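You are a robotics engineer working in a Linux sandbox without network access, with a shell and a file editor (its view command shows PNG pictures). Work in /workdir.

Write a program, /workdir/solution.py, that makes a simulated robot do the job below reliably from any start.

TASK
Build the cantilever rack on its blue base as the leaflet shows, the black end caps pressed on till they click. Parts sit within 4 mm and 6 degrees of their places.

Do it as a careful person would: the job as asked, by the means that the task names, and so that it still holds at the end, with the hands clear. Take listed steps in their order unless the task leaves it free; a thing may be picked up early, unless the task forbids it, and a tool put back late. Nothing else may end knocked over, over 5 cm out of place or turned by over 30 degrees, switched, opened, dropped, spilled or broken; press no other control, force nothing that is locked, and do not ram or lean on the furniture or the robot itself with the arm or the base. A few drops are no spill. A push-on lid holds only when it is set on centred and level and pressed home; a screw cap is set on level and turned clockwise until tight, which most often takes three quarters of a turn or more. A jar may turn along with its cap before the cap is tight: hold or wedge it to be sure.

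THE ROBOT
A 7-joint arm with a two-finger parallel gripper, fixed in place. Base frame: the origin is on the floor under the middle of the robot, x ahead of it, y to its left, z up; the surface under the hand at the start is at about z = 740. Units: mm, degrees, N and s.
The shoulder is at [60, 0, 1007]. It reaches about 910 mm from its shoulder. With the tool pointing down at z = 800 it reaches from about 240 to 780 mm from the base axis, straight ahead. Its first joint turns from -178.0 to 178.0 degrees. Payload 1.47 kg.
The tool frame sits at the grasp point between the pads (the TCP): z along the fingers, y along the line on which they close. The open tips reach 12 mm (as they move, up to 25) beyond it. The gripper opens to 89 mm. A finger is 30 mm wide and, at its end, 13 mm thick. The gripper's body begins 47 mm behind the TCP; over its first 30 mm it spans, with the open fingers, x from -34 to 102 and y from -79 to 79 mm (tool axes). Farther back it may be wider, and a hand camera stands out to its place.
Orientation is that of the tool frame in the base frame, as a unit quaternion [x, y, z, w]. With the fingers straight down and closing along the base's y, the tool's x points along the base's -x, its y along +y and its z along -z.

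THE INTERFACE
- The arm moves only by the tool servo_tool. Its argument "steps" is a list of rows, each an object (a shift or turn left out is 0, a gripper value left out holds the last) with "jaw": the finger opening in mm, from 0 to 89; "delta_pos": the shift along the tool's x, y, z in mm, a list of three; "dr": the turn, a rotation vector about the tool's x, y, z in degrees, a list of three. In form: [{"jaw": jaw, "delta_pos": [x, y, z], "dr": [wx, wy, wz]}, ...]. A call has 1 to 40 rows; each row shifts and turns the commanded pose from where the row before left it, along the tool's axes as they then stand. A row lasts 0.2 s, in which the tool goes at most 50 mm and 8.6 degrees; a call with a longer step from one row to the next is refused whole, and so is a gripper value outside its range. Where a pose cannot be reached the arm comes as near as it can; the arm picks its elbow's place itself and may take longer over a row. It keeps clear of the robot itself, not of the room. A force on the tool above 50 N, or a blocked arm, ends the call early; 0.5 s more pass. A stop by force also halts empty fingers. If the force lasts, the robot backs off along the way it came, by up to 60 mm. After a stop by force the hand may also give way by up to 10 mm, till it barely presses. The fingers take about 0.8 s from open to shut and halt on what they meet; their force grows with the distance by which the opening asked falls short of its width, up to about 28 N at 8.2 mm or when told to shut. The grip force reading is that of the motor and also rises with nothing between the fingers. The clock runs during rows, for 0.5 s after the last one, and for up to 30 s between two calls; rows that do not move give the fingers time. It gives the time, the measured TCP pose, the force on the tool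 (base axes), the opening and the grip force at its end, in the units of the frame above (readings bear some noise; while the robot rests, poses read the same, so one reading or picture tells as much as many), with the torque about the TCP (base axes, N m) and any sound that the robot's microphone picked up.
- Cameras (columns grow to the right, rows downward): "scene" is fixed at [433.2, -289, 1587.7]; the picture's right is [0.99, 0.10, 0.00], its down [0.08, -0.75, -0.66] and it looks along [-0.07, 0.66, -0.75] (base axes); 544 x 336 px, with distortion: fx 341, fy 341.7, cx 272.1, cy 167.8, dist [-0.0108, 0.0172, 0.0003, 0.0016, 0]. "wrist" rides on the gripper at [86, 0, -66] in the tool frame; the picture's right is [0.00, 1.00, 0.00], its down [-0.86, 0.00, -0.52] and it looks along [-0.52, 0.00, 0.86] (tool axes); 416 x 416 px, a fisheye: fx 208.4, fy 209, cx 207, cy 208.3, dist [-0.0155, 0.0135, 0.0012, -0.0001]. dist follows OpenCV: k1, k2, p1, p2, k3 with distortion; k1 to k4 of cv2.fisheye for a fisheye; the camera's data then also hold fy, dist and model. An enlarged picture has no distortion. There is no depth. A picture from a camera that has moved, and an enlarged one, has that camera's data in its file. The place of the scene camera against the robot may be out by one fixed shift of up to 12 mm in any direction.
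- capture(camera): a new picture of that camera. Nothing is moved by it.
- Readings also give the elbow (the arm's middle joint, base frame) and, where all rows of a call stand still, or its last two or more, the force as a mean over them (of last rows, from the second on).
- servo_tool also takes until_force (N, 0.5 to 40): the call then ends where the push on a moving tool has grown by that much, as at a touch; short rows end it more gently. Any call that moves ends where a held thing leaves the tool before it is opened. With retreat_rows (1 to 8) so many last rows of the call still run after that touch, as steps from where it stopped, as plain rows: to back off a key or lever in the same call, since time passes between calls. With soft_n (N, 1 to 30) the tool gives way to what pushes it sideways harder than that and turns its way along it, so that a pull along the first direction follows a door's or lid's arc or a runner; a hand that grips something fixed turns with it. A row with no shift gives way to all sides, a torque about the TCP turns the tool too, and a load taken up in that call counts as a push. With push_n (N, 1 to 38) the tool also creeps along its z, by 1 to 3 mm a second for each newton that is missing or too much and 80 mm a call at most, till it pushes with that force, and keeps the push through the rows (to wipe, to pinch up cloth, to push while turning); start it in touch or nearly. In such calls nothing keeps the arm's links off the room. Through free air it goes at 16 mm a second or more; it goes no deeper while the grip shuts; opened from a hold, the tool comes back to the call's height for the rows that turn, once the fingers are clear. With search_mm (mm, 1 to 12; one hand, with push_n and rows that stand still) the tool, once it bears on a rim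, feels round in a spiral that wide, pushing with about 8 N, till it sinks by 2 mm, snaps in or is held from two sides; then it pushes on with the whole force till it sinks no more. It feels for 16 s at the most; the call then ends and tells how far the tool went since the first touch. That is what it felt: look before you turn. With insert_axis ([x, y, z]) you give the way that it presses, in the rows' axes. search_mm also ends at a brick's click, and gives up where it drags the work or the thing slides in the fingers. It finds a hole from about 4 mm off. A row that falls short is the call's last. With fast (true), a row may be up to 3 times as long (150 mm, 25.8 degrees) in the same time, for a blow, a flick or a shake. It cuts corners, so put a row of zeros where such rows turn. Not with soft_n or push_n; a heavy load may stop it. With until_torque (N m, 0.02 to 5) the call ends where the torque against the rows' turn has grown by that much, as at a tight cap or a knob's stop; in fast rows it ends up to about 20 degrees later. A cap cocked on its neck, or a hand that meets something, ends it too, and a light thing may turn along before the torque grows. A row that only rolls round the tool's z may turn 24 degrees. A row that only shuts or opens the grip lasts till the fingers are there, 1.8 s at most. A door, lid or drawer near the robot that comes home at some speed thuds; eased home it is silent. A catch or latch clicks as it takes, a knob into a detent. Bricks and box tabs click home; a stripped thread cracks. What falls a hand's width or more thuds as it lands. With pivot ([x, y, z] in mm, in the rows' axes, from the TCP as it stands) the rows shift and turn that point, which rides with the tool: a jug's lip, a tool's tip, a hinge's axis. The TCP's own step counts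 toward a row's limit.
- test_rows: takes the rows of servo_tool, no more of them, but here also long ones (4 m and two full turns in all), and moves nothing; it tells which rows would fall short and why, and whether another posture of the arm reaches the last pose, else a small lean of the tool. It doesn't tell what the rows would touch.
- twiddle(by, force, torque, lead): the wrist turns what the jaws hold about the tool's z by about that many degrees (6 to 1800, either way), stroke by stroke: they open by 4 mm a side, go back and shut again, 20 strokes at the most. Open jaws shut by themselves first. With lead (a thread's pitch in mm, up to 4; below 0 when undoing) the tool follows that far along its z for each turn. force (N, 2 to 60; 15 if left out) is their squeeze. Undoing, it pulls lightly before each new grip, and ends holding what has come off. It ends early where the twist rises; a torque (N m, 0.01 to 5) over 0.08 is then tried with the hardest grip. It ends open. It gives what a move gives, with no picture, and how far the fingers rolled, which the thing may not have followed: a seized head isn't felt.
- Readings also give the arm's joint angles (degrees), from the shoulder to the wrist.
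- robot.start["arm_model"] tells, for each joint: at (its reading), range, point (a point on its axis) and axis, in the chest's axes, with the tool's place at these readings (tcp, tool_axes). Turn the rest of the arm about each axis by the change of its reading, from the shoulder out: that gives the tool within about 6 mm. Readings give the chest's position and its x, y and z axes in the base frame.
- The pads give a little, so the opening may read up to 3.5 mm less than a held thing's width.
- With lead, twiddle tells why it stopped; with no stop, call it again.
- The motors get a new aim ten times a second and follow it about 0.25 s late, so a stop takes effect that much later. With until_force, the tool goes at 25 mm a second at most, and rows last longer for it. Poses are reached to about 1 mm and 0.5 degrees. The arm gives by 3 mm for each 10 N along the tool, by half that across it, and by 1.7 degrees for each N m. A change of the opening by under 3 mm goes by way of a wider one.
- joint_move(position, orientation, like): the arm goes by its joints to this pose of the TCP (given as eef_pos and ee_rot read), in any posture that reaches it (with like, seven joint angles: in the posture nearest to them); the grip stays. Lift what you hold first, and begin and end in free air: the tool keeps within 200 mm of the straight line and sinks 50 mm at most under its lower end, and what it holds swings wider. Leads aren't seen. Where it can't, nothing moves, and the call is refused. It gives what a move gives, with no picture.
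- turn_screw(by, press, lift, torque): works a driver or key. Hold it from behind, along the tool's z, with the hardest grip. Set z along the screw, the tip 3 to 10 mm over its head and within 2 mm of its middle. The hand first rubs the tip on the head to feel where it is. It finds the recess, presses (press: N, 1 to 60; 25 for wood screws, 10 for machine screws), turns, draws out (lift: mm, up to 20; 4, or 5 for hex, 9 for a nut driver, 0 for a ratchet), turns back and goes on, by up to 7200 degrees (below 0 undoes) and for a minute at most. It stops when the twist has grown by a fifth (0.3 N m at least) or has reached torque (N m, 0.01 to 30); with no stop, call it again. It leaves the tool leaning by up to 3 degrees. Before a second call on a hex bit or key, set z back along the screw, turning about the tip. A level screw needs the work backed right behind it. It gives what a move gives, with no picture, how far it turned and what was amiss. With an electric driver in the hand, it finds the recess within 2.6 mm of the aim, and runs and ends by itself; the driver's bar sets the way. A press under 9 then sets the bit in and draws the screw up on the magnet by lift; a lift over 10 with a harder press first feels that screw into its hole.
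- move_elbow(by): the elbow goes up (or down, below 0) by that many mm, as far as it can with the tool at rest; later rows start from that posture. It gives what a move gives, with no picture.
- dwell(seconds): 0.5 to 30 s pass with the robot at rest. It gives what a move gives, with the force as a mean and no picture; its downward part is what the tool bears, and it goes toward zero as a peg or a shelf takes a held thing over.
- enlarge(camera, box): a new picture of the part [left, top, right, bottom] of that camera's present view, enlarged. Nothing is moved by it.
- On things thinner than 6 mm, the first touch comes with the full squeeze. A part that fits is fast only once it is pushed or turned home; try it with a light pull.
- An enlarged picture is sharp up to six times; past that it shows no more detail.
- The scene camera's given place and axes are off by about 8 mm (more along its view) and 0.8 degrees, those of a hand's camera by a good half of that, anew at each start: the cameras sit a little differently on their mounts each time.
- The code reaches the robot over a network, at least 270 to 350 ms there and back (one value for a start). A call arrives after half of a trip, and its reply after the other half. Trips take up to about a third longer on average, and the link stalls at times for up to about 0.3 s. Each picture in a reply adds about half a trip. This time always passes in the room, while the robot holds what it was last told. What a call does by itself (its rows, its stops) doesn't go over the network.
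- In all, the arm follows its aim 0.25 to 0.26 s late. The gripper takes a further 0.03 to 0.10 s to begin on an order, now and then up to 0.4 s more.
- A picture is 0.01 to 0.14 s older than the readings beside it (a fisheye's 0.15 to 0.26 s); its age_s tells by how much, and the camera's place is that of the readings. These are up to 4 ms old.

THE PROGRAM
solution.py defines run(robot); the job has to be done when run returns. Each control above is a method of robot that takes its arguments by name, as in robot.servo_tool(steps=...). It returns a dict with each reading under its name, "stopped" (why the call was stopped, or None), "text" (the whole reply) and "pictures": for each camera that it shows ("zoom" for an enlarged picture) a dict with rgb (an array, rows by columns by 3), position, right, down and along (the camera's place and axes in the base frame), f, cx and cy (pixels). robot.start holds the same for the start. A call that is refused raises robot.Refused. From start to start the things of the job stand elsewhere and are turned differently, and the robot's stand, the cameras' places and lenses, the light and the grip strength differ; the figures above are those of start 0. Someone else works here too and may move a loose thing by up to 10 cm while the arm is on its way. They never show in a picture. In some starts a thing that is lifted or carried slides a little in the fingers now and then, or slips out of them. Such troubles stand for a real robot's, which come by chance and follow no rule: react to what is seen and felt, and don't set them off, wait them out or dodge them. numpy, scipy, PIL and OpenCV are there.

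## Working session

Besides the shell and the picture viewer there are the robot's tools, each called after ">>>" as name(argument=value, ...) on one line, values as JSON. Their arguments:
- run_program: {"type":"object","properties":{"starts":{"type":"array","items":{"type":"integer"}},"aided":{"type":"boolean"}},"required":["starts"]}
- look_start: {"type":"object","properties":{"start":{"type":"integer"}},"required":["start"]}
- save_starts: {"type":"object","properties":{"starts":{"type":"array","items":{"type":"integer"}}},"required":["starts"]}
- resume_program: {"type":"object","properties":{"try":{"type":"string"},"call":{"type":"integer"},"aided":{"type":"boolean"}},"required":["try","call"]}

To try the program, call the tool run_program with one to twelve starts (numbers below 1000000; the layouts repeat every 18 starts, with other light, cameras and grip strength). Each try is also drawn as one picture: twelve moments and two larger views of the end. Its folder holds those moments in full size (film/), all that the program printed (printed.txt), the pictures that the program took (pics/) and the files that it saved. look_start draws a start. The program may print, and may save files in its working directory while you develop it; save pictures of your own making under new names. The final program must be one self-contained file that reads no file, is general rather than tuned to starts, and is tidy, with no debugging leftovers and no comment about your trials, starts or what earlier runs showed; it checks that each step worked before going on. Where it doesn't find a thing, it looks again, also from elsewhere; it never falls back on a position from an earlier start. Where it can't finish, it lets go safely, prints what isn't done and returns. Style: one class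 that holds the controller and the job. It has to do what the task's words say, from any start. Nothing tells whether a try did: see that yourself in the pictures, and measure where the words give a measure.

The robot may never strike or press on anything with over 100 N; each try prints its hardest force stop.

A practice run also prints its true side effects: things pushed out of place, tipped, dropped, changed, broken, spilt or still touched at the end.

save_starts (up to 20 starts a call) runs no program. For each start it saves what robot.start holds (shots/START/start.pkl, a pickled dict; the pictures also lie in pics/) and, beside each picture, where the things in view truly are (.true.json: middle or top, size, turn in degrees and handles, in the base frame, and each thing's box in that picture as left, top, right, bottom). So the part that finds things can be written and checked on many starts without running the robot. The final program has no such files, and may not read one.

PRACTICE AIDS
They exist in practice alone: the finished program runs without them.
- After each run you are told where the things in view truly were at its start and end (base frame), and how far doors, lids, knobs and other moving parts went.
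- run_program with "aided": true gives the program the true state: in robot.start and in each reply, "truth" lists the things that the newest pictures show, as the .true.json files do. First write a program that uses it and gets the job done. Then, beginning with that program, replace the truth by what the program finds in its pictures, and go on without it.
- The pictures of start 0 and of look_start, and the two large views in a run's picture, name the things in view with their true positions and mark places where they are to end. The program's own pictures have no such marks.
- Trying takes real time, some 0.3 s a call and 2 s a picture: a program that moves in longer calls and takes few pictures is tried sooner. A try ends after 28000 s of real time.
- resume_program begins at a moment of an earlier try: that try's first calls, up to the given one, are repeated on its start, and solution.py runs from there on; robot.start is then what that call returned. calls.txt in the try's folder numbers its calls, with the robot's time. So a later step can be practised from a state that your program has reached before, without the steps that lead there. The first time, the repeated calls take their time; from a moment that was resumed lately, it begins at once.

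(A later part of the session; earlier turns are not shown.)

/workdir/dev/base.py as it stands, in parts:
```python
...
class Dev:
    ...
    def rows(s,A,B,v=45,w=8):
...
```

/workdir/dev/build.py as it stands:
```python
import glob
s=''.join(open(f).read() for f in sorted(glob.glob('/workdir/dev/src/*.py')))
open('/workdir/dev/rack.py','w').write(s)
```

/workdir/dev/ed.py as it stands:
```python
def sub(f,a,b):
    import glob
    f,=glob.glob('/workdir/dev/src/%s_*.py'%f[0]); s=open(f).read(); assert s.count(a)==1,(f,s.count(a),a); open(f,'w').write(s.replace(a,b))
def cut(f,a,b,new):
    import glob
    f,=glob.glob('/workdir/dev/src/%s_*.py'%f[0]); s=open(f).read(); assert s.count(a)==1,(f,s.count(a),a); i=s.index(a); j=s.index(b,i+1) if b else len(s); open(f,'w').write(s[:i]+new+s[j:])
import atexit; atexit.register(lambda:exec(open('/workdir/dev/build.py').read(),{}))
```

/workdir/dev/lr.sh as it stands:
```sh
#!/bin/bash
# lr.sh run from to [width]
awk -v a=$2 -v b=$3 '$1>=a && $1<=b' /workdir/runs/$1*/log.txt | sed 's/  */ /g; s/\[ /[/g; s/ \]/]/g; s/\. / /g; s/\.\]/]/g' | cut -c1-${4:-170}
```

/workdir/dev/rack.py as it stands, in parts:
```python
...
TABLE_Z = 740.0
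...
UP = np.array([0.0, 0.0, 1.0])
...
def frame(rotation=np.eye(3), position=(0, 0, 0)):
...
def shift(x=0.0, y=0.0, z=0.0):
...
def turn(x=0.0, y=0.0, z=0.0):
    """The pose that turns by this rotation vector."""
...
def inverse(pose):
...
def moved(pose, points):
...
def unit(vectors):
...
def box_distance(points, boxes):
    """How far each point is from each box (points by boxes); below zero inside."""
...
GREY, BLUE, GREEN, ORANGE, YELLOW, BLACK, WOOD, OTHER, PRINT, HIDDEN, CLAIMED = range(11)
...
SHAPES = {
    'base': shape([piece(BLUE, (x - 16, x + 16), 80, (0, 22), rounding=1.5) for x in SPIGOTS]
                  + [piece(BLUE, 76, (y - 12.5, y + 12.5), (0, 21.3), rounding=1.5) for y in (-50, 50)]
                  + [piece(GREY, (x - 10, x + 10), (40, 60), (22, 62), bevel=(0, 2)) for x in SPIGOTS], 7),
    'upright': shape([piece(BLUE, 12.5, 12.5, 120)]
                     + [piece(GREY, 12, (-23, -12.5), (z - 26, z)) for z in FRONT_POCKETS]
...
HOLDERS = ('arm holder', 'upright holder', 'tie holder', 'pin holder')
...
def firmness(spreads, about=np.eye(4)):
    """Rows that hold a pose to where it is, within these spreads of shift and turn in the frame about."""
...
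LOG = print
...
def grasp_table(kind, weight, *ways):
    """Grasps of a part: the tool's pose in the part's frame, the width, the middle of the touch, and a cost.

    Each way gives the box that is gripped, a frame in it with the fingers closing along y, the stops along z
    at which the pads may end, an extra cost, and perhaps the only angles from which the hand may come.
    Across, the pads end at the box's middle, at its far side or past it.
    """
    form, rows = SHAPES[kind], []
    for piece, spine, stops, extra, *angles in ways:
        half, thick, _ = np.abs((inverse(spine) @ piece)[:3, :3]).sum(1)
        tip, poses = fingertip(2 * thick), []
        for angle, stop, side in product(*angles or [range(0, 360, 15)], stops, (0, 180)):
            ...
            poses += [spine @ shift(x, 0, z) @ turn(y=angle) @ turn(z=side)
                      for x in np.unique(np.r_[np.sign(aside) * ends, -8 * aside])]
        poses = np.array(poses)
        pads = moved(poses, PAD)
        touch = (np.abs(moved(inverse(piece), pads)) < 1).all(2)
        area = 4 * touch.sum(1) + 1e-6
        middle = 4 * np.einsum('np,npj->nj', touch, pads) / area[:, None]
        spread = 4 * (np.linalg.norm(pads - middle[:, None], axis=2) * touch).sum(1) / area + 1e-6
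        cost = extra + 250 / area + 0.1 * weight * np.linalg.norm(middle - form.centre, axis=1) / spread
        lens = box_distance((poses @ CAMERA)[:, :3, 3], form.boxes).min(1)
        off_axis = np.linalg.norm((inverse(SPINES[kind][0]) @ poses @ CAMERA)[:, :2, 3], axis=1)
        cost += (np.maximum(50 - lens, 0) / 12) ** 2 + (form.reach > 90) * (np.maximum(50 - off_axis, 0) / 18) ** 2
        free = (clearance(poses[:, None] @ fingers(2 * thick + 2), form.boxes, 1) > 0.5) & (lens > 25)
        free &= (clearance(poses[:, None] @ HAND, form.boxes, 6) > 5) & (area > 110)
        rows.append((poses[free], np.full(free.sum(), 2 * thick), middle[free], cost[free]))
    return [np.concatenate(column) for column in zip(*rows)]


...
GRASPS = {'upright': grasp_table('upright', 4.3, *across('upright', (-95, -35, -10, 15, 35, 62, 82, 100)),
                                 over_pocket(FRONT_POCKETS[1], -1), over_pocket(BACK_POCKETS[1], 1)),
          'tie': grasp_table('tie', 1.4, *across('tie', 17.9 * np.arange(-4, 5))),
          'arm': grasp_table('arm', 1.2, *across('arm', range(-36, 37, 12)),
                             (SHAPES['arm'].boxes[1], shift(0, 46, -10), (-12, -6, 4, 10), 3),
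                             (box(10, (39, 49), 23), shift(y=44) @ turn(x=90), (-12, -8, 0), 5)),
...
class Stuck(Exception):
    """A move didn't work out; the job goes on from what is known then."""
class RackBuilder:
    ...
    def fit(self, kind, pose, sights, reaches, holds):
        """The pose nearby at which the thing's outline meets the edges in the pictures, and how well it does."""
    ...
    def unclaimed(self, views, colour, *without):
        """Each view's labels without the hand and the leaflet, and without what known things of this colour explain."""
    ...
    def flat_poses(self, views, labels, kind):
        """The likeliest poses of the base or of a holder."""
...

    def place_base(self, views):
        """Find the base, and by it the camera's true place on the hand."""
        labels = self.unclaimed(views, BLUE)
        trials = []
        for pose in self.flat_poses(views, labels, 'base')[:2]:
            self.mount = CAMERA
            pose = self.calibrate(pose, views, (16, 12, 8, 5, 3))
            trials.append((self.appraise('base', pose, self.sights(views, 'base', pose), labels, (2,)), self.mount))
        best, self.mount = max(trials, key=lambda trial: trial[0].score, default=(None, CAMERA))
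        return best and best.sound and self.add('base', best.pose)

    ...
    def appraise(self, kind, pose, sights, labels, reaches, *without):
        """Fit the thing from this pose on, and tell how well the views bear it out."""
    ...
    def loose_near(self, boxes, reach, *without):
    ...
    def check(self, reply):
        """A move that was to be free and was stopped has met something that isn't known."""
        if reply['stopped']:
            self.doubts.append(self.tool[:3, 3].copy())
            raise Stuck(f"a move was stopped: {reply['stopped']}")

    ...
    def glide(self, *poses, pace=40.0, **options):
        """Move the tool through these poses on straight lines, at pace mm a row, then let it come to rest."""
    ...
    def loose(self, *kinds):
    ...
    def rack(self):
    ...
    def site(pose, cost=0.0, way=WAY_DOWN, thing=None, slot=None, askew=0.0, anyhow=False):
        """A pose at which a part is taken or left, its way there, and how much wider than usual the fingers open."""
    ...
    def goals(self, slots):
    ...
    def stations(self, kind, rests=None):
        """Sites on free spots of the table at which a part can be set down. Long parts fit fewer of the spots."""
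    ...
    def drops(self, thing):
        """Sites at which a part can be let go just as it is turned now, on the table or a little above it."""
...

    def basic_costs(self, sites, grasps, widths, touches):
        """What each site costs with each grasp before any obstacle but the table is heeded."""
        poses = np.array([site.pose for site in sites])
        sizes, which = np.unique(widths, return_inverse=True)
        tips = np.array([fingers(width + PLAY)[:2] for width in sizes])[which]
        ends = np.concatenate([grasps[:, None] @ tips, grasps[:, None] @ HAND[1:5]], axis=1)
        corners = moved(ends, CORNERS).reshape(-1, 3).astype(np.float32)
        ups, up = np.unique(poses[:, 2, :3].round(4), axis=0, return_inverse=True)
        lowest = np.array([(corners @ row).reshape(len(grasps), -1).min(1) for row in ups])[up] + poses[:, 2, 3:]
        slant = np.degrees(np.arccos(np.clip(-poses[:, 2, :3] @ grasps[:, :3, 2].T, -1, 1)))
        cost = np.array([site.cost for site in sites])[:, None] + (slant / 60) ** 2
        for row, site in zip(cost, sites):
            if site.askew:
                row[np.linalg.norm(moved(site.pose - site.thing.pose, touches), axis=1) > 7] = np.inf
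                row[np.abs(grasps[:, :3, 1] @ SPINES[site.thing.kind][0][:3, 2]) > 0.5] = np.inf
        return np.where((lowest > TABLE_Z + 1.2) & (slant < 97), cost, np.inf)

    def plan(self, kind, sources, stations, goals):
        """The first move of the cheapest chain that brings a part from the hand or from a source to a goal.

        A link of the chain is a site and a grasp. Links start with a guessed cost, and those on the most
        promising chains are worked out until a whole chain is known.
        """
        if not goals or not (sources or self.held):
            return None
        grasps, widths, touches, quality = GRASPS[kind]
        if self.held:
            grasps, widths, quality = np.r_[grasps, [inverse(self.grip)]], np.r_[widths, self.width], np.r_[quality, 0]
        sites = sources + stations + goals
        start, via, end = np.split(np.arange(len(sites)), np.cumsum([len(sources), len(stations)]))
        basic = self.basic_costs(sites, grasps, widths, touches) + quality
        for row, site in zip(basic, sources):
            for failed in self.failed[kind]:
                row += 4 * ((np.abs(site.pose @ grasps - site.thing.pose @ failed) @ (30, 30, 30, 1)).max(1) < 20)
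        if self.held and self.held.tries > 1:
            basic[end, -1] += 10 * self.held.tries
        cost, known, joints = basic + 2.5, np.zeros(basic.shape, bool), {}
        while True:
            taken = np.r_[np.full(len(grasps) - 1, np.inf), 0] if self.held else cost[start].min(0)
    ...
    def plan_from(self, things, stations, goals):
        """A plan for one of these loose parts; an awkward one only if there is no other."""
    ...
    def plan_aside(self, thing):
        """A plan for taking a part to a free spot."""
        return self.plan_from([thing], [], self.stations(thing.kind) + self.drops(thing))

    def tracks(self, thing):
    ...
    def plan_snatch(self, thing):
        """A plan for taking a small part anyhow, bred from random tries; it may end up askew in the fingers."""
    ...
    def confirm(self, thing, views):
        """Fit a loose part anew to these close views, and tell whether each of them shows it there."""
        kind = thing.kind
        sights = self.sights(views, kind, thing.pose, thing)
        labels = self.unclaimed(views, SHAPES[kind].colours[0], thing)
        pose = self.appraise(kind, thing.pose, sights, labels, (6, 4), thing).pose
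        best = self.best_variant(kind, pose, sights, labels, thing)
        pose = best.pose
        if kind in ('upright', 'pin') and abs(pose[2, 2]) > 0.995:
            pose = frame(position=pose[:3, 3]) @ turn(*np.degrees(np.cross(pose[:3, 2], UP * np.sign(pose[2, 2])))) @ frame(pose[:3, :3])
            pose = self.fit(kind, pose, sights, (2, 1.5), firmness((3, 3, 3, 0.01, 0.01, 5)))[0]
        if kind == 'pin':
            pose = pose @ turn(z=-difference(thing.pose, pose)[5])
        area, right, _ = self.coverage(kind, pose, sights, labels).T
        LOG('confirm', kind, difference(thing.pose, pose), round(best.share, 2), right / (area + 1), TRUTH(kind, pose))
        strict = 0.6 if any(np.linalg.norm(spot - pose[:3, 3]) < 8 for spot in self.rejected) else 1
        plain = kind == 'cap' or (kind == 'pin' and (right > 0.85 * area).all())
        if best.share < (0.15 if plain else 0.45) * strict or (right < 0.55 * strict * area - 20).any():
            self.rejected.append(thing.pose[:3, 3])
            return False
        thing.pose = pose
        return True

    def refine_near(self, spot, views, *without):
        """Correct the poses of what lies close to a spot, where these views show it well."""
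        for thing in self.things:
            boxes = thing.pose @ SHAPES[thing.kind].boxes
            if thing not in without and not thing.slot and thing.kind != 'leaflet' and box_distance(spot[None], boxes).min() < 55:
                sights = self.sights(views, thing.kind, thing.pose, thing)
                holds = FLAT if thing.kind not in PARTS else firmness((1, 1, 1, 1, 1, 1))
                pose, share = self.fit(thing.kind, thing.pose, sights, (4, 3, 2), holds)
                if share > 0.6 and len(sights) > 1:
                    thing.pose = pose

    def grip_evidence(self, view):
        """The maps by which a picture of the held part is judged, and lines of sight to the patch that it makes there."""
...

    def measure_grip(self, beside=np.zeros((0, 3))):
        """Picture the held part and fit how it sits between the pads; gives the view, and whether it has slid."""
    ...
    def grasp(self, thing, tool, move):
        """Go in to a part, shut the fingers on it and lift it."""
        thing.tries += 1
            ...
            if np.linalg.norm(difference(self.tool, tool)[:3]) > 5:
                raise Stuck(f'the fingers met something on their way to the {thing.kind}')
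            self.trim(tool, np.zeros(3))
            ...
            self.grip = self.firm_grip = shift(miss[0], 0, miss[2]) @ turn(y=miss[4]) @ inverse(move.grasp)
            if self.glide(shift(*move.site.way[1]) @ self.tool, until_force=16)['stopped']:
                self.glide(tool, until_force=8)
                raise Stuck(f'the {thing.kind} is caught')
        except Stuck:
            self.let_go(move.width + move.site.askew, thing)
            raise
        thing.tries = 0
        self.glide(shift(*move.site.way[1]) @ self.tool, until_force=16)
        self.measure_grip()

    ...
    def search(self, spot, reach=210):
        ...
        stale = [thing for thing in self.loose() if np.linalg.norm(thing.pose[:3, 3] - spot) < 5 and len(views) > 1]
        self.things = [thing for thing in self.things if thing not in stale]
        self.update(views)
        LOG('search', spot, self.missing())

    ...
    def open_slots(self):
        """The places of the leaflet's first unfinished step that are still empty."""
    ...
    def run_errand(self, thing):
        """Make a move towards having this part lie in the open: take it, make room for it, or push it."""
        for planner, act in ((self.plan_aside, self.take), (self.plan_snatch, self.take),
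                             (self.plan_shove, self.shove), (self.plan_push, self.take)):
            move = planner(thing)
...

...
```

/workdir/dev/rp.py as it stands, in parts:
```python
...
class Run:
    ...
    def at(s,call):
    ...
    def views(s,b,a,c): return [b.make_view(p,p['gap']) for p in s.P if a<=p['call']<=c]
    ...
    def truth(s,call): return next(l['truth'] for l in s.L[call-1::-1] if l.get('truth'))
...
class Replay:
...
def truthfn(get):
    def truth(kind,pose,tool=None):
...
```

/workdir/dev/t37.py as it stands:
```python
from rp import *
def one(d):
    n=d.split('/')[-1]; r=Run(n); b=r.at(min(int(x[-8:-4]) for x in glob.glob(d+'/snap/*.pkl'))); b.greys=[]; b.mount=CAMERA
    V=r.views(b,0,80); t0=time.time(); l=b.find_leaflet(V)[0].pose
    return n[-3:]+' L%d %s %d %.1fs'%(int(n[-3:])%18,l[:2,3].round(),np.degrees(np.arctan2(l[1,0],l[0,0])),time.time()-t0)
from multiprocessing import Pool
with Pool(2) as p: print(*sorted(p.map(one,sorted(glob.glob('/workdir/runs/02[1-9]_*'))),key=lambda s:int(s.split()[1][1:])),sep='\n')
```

```bash
cd /workdir/dev; export OMP_NUM_THREADS=1 OPENBLAS_NUM_THREADS=1; cat > /tmp/e.py <<'E'
from ed import *
sub('e','''    """Grasps of a part: the tool's pose in the part's frame, the width, the middle of the touch, and a cost.

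''','''    """Grasps of a part: the tool's pose in the part's frame, the width, a cost, the touch's middle, and the strain.

    The strain's share along the vertical tells how hard the part's weight twists it between the pads.
''')
sub('e',"""        cost = extra + 250 / area + 0.1 * weight * np.linalg.norm(middle - form.centre, axis=1) / spread
""","""        lever = weight * (form.centre - middle) / spread[:, None]
        cost = extra + 250 / area + 0.1 * np.linalg.norm(lever, axis=1)
""")
sub('e',"""        rows.append((poses[free], np.full(free.sum(), 2 * thick), middle[free], cost[free]))
""","""        rows.append([column[free] for column in (poses, np.full(len(poses), 2 * thick), cost, middle,
                                                 np.cross(poses[:, :3, 1], lever))])
""")
sub('i',"def basic_costs(self, sites, grasps, widths, touches):","def basic_costs(self, sites, grasps, widths, quality, touches, strains):")
sub('i',"""        cost = np.array([site.cost for site in sites])[:, None] + (slant / 60) ** 2
""","""        cost = np.array([site.cost for site in sites])[:, None] + quality + (slant / 60) ** 2
        cost += (np.maximum(np.abs(poses[:, 2, :3] @ strains.T) - 16, 0) / 3) ** 2
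""")
cut('i',"        grasps, widths, touches, quality = GRASPS[kind]","        sites = sources + stations + goals","""        table = GRASPS[kind]
        if self.held:
            table = [np.concatenate([column, [row]])
                     for column, row in zip(table, (inverse(self.grip), self.width, 0, 0 * UP, 0 * UP))]
        grasps, widths = table[:2]
""")
sub('i',"basic = self.basic_costs(sites, grasps, widths, touches) + quality","basic = self.basic_costs(sites, *table)")
sub('j',"""        self.glide(shift(*move.site.way[1]) @ self.tool, until_force=16)
        self.measure_grip()
""","""        self.glide(shift(*move.site.way[1]) @ self.tool, until_force=16)
        for _ in range(4):
            has_slid = self.measure_grip()[1]
            sunk = TABLE_Z + 70 - moved(thing.pose, SHAPES[thing.kind].corners)[:, 2].min()
            if not has_slid or thing.kind != 'upright' or sunk < 20:
                break
            self.glide(shift(z=sunk) @ self.tool, until_force=16)
""")
sub('j',"""                raise Stuck(f'the fingers met something on their way""","""                self.doubts.append(self.tool[:3, 3].copy())
                raise Stuck(f'the fingers met something on their way""")
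cut('j',"    def refine_near(","    def grip_evidence",'''    def refine_near(self, spot, views, *without):
        """Correct the poses of what lies close to a spot, where these views show it well."""
        self.follow_holders(views, spot, 70)
        for thing in self.loose_near(shift(*spot)[None], 55, *without):
            sights = self.sights(views, thing.kind, thing.pose, thing)
            pose, share = self.fit(thing.kind, thing.pose, sights, (4, 3, 2), firmness((1, 1, 1, 1, 1, 1)))
            if share > 0.6 and len(sights) > 1:
                thing.pose = pose

''')
sub('g',"    def place_base(self, views):",'''    def follow_holders(self, views, spot, reach):
        """Correct the poses of the holders near a spot, and look round for those that have been pushed aside."""
        for thing in [thing for thing in self.things if thing.kind in HOLDERS]:
            kind = thing.kind
            if box_distance(spot[None], thing.pose @ SHAPES[kind].boxes).min() < reach:
                sights, labels = self.sights(views, kind, thing.pose, thing), self.unclaimed(views, WOOD, thing)
                here = self.appraise(kind, thing.pose, sights, labels, (4, 3, 2))
                poses = [thing.pose] + self.flat_poses(views, labels, kind) if here.share < 0.45 else []
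                fits = [self.appraise(kind, pose, sights, labels, (12, 10, 5, 3, 2))
                        for pose in poses if np.linalg.norm((pose - thing.pose)[:3, 3]) < 120]
                best = max([fit for fit in fits if fit.share > here.share + 0.15] + [here], key=lambda fit: fit.score * fit.sound)
                LOG('holder', kind, round(here.share, 2), round(best.share, 2), best.sound, (best.pose - thing.pose)[:2, 3]) if poses else 0
                if best.sound and best.share > 0.5:
                    thing.pose = best.pose

    def place_base(self, views):''')
sub('k',"""        self.things = [thing for thing in self.things if thing not in stale]
""","""        self.things = [thing for thing in self.things if thing not in stale]
        self.follow_holders(views, spot, reach / 2)
""")
E
PYTHONPATH=. python3 /tmp/e.py; grep -n "GRASPS" src/*.py *.py | grep -v "^rack\|^sol" | head -20; cat > t46.py <<'E'
from rp import *
r=Run('026_start182')
b=r.at(289); 
for t in b.things: t.askew=False
rack.LOG=print
t0=time.time(); b.follow_holders(r.views(b,293,296),np.array([660,370,750.]),170); print(time.time()-t0)
for n,c in (('026_start182',225),('025_start161',405),('023_start155',203),('025_start186',395),('023_start168',455)):
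    b=Run(n).at(c); 
    for t in b.things: t.askew=False
    m=b.plan_from(b.loose('upright'),b.stations('upright'),b.goals(b.open_slots())); print(n,m and (m.cost.round(1),m.grasp[:3,3].round(),m.grasp[:3,2].round(1),m.site.pose[2,:3].round(1)))
E
python3 t46.py; ./lr.sh 026_start179 718 750 150; ./lr.sh 026_start204 117 240 150 | grep -v trim
```

```text
src/e_grasps.py:59:GRASPS = {'upright': grasp_table('upright', 4.3, *across('upright', (-95, -35, -10, 15, 35, 62, 82, 100)),
src/i_plan.py:156:        table = GRASPS[kind]
t1.py:6:    G=GRASPS[kind]; c,J=b.access(kind,[site]*len(G.poses),G.poses); c=c+G.cost
t15.py:5:    G,W,Tc,Q=GRASPS[t.kind]; S=b.sources(t,False); basic=b.basic_costs(S,G,W,Tc); i,j=np.nonzero(np.isfinite(basic))
t17.py:2:b=endstate(5); slots=b.open_slots(); print(len(slots)); G,W,Tc,Q=GRASPS['cap']
t19.py:3:G,W,Tc,Q=GRASPS['upright']
t2.py:3:    kind=t.kind; G=GRASPS[kind]; solid=np.concatenate([b.obstacles(t),[GROUND]]); res=[]
t29.py:3:print({k:len(v[0]) for k,v in GRASPS.items()})
t29.py:4:G=GRASPS['pin']; print(np.c_[G[0][G[1]>30][:,:3,3],G[0][G[1]>30][:,:3,2],G[3][G[1]>30]].round(1))
t31.py:5:G,W,T,Q=GRASPS['pin']; print((W>30).sum())
why.py:4:    G,W,Tc,Q=GRASPS[t.kind]; S=b.sources(t,askew); basic=b.basic_costs(S,G,W,Tc); i,j=np.nonzero(np.isfinite(basic))
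holder upright holder 0.22 0.8 True [23.07 14.81]
0.3502960205078125
026_start182 (np.float64(12.7), array([ 0.,  8., 12.]), array([-0. , -1. , -0.3]), array([-0.,  1.,  0.]))
025_start161 (np.float64(23.4), array([-19.,  -5., -24.]), array([1. , 0. , 0.3]), array([-1. ,  0.1,  0.1]))
023_start155 (np.float64(16.2), array([-20.,  -5.,  -2.]), array([ 0.9,  0. , -0.5]), array([-1.,  0.,  0.]))
025_start186 (np.float64(0.6), array([-0.,  6., 19.]), array([ 0. , -0.7, -0.7]), array([ 0., -0.,  1.]))
023_start168 (np.float64(0.6), array([ 1.,  5., 19.]), array([-0. , -0.7, -0.7]), array([ 0., -0.,  1.]))
721 1011s seated cap [0.1 0.5 -0.4 0.1 0 -0] 0.66 [0.9] 
721 1011s plan cap 3.0 [387 -152 750] [0 0 24] [0 0 -1] [-25 3 0 152 -0 26 -152] 
729 1018s confirm cap [-0.7 0.5 -0.3 -0.1 0.1 -0.8] 0.48 [0.9 1] 
730 1020s trim 0 [0.1 -0.2 0.2] [-0 -0.2 0.1]
731 1021s took [-0.2 -0.1 -0.2 -0 -0.2 0.1] 0.1 20.5
732 1022s STUCK the fingers shut at 0 mm on the cap
741 1031s search [386.3 -152.3 749.7] []
741 1032s plan cap 2.3 [449 -151 750] [0 0 24] [0 0 -1] [-21 11 -0 140 0 29 124] 
749 1040s confirm cap [-0.4 -0.7 -0.2 -0.1 0.3 -0.2] 0.21 [1 0.9] 
117 269s search [618 612 746] []
117 269s stock [] [('cap', array([628., 55., 750]), ''), ('cap', array([670., 21., 750]), '')]
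117 279s errand pin [430.7 123.9 765.8]
117 280s plan pin 28.1 [431 124 766] [0 0 24] [0 0 -1] [18 6 -0 143 3 33 48] 
125 288s confirm pin [0.4 -1.3 -0.5 -2.1 -1.5 0] 0.48 [0.5 0.7] T[-0.4 -0 0.2] tilt 0/0
128 291s took [0.3 0.1 0.1 0.2 -0.1 -0.3] 14.0 27.4
132 296s grip pin [-0.1 -0.1 -0.1 -0.7] 0.47 0.49 0.26 T[-0.3 0.4 -0.2] tilt 0/1 G[1 -0 25]
136 304s grip pin [-0 -0 0 -0] 0.71 0.71 0.68 T[-0.3 0 -0.5] tilt 0/1 G[0 -0 25]
138 309s down [1.5 1.6 0.5 0.2 0.1 -0] [-0.6 0 -0.1]
140 311s errand pin [466.2 316.8 759.8]
140 318s plan upright 2.9 [426 393 780] [0 7 -9] [-0 -0.9 -0.5] [53 30 0 109 -28 49 122] 
148 327s confirm upright [0.3 0.1 -0.1 -0.1 -0 0.6] 0.75 [0.9 1] T[-0.9 -0.5 0.1] tilt 81/81
152 331s took [-0.1 -0.7 -0.3 -0.4 0 -0.1] 24.6 28.6
156 338s grip upright [-0.1 0.1 0.4 -0.2] 0.67 0.68 0.52 T[-0.6 0.7 -0.9] tilt 81/81 G[-10 -1 3]
160 348s grip upright [0.2 -0.1 -0 -0.8] 0.64 0.69 0.59 T[0.2 1.1 -0] tilt 0/0 G[-11 -1 2]
162 353s down [1.7 0.9 0.3 -0.1 0.1 0] [-0.2 0.7 -3.6]
174 364s search [466.2 316.8 759.8] []
174 367s errand pin [626.8 612.1 747]
174 371s plan pin 1.8 [627 612 747] [-20 13 2] [0.4 -0.9 -0.1] [31 85 20 36 60 45 -106] 
181 379s confirm pin [-2.1 1 0.4 0.9 2.3 0] 0.45 [1 0.9] T[-0.3 -1 2.1] tilt 91/90
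185 384s took [0.1 0.1 -0.3 -0 0 -0.3] 0.0 22.3
186 385s STUCK the fingers shut at 0 mm on the pin
195 393s search [626.7 611 749.1] []
195 394s errand pin [438.4 294.6 748.4]
195 400s plan pin 0.0 [438 295 748] [-22 -6 -9] [1 -0 0] [39 23 0 122 -0 38 -35] 
204 410s confirm pin [1 0.2 -0.2 0.6 0 0] 0.85 [1 1] T[-0.3 -0.4 0.5] tilt 90/90
208 414s took [-0.1 0.2 -0.3 -0 -0 -0] 14.2 27.7
212 423s shares far [0.7 0.5 1.5 -42.4] 0.49 0.09 cov 0.72>0.99
212 423s grip pin [-0.9 -0.4 -3 -24.7] 0.13 0.22 0.02 T[3.4 -0.3 0.1] tilt 90/91 G[-13 1 22]
217 434s shares far [5.2 -0.6 -8.3 -24.8] 0.28 0.12 cov 0.72>0.99
217 434s grip pin [-3.6 -0.4 -3 -0.4] 0.09 0.13 0.02 T[3.8 0.3 -0.2] tilt 90/91 G[-14 -0 22]
219 438s down [0.2 -0.7 -0.2 0.1 -0.2 -0.1] [0.4 -0.9 0.9]
231 449s search [563.8 29.3 747.1] []
231 450s errand pin [634.7 634 748.4]
231 452s plan pin 2.1 [635 634 748] [-19 9 21] [0.4 -0.5 -0.8] [33 85 20 36 65 40 -106] 
238 460s confirm pin [0.6 0.5 0.2 0.2 0.3 0] 0.41 [1 0.9] T[0 -0.5 0.8] tilt 91/90
238 463s plan pin 2.5 [635 634 748] [-19 11 23] [0.4 -0.5 -0.7] [33 87 20 32 60 42 -104] 
```

```bash
cd /workdir/dev; export OMP_NUM_THREADS=1 OPENBLAS_NUM_THREADS=1; grep -n -A12 "^def firmness\|^def leeway\|^FLAT" src/*.py | cut -d- -f3- | head -50; cat > /tmp/e.py <<'E'
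from ed import *
cut('j',"        if kind in ('upright', 'pin') and abs(pose[2, 2]) > 0.995:","        if kind == 'pin':\n            pose = pose @ turn(z=-diff","""        standing = kind in ('upright', 'pin') and abs(pose[2, 2]) > 0.995
        lying = kind == 'pin' and abs(pose[2, 2]) < 0.1 and abs(pose[2, 3] - TABLE_Z - 7) < 3.5
        if standing or lying:
            axis = unit(pose[:3, 2] * (UP if standing else 1 - UP))
            place = shift(*pose[:2, 3], pose[2, 3] if standing else TABLE_Z + 7)
            pose = place @ turn(*np.degrees(np.cross(pose[:3, 2], axis))) @ frame(pose[:3, :3])
            holds = firmness((3, 3, 3 if standing else 0.1, 0.01, 0.01, 5), inverse(pose) @ place)
            pose = self.fit(kind, pose, sights, (3, 2, 1.5), holds)[0]
""")
sub('i','''        """A plan for taking a part to a free spot."""
        return self.plan_from([thing], [], self.stations(thing.kind) + self.drops(thing))
''','''        """A plan for taking a part to a free spot."""
        return self.plan_from([thing], [], self.stations(thing.kind) + self.drops(thing)) or self.plan_snatch(thing)
''')
sub('k',"""((self.plan_aside, self.take), (self.plan_snatch, self.take),
                             (self.plan_shove, self.shove), (self.plan_push, self.take)):""","""((self.plan_aside, self.take), (self.plan_shove, self.shove), (self.plan_push, self.take)):""")
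E
PYTHONPATH=. python3 /tmp/e.py; cat > t47.py <<'E'
from rp import *
rack.LOG=print
for n,cs in (('026_start204',(181,204,238,125,148)),('025_start186',(131,139,156,175,191,211,227))):
  r=Run(n)
  for c in cs:
    b=r.at(c-1); V=r.views(b,c-5,c); 
    rack.TRUTH=truthfn(lambda:r.truth(c))
    t=min(b.loose(),key=lambda t:np.linalg.norm(t.pose[:3,3]-moved(V[-1].tool,np.array([[0,0,75.]]))[0])); print(len(V),b.confirm(t,V))
E
python3 t47.py; python3 t37.py | paste - - -
```

```text
src/d_vision.py:239:def firmness(spreads, about=np.eye(4)):
    """Rows that hold a pose to where it is, within these spreads of shift and turn in the frame about."""
    axes = about[:3, :3].T
    rows = np.r_[edge_rows(np.tile(about[:3, 3], (3, 1)), axes), np.c_[np.zeros((3, 3)), axes]]
    return rows / np.array(spreads, float)[:, None]


def robust_step(rows, offsets, weights, scales, holds, drift):
    """The step that best explains the offsets, paying little heed to those far beyond their scales.

    Outlines may show a little too wide or too narrow all round, so that is solved for as well.
    """
    rows, holds, drift = np.c_[rows, np.ones(len(rows))], block_diag(holds, 1 / 0.3), np.r_[drift, 0]

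src/d_vision.py:274:FLAT = firmness((30, 30, 0.3, 0.1, 0.1, 15))


src/d_vision.py:277:def leeway(kind, pose):
    """How firmly a first guess at a pose is held. A cap's outline tells little of its lean or its height."""
    if kind not in PARTS:
        return FLAT
    lean = {'cap': 0.2, 'pin': 4}.get(kind, 15)
    grounded = kind == 'cap' and abs(moved(pose, SHAPES[kind].vertices)[:, 2].min() - TABLE_Z) < 0.01
    return firmness((10, 10, 0.25 if grounded else 10, lean, lean, 15), frame(pose[:3, :3].T))

confirm pin [-0.01 -0.15  0.44  0.15  1.03  0.  ] 0.45 [0.97 0.94] T[-0.6  0.1  0.1] tilt 90/90
2 True
confirm pin [ 1.32  0.25 -0.07  0.29  0.28  0.  ] 0.85 [1.   0.96] T[-0.4 -0.5  0.1] tilt 90/90
2 True
confirm pin [ 1.36  0.31 -0.17  0.3  -0.53  0.  ] 0.41 [0.98 0.95] T[ 0.  -0.1  0.1] tilt 90/90
2 True
confirm pin [ 0.43 -1.25 -0.54 -2.06 -1.55  0.  ] 0.48 [0.49 0.65] T[-0.4 -0.   0.2] tilt 0/0
2 True
confirm upright [ 0.27  0.11 -0.12 -0.07 -0.02  0.58] 0.75 [0.93 0.97] T[-0.9 -0.5  0.1] tilt 81/81
2 True
confirm pin [ 1.6   0.1  -0.46  0.99  1.18  0.  ] 0.5 [0.98 0.95] T[ 0.2 -0.4  0.1] tilt 90/90
2 True
confirm pin [ 1.85 -1.46  0.57 -0.99 -2.15  0.  ] 0.3 [0.99 0.88] T[-0.7 -0.2  0.1] tilt 90/90
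2 True
confirm pin [-0.42  0.59 -0.97 -0.8  -2.13  0.  ] 0.47 [0.99 0.95] T[ 0.  -0.2  0. ] tilt 90/90
2 True
confirm pin [-0.83  1.19  0.66  1.02  0.63  0.  ] 0.19 [0.98 0.87] T[-0.9 -0.9  0. ] tilt 90/90
2 True
confirm pin [ 1.04 -0.13 -0.11 -0.72 -2.14  0.  ] 0.53 [0.98 0.95] T[-0.7 -0.5  0.1] tilt 90/90
2 True
confirm pin [ 0.64 -0.01  0.04  0.23 -1.69 -0.  ] 0.41 [0.95 0.92] T[-0.4  0.2  0.1] tilt 90/90
2 True
confirm pin [ 1.47 -0.33  0.3   1.27 -0.82 -0.  ] 0.23 [0.9  0.98] T[-0.7 -0.2  0.1] tilt 90/90
2 True
162 L0 [259. 795.] -51 5.7s	145 L1 [428. 717.] -53 5.7s	146 L2 [312. 746.] -44 5.8s
182 L2 [324. 734.] -44 5.8s	147 L3 [-94. 720.] 9 2.5s	183 L3 [-82. 715.] 7 2.4s
148 L4 [-58. 669.] -4 2.6s	166 L4 [-52. 674.] -1 2.7s	149 L5 [122. 656.] -2 2.5s
167 L5 [128. 657.] -4 2.7s	203 L5 [128. 663.] -4 2.4s	150 L6 [385. 711.] -48 5.7s
168 L6 [391. 711.] -48 6.0s	186 L6 [391. 705.] -48 6.1s	204 L6 [367. 723.] -48 5.3s
151 L7 [668. 634.] -92 2.4s	152 L8 [763. 520.] -83 2.7s	188 L8 [757. 520.] -83 2.5s
153 L9 [324. 669.] -45 5.6s	172 L10 [413. 691.] -35 5.7s	155 L11 [601.  -2.] -86 2.5s
156 L12 [-124.  638.] 0 2.5s	174 L12 [-112.  644.] -2 2.6s	192 L12 [-124.  638.] 0 2.6s
157 L13 [ 26. 656.] 2 2.9s	158 L14 [361. 717.] -48 5.8s	176 L14 [349. 717.] -47 5.7s
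194 L14 [355. 723.] -47 5.5s	159 L15 [626.  16.] -89 2.6s	160 L16 [-106.  680.] 0 2.9s
161 L17 [740. 454.] -90 2.4s	179 L17 [722. 460.] -89 2.7s	
```

```bash
cd /workdir/dev; export OMP_NUM_THREADS=1 OPENBLAS_NUM_THREADS=1; python3 build.py; python3 mksol.py 3300; wc -l src/*.py ../solution.py; ls ../runs | tail -20; df -h /workdir | tail -1
```

```text
   148 src/a_geometry.py
    87 src/b_shapes.py
   128 src/c_robot.py
   284 src/d_vision.py
   151 src/e_grasps.py
    34 src/f_class.py
   363 src/g_see.py
   257 src/h_move.py
   341 src/i_plan.py
   329 src/j_act.py
   341 src/k_job.py
  2519 ../solution.py
  4982 total
024_start145
024_start148
024_start157
024_start159
025_start160
025_start161
025_start162
025_start166
025_start172
025_start174
025_start176
025_start186
026_start179
026_start182
026_start183
026_start188
026_start192
026_start194
026_start203
026_start204
/dev/vda        252G   12G   70G  15% /
```

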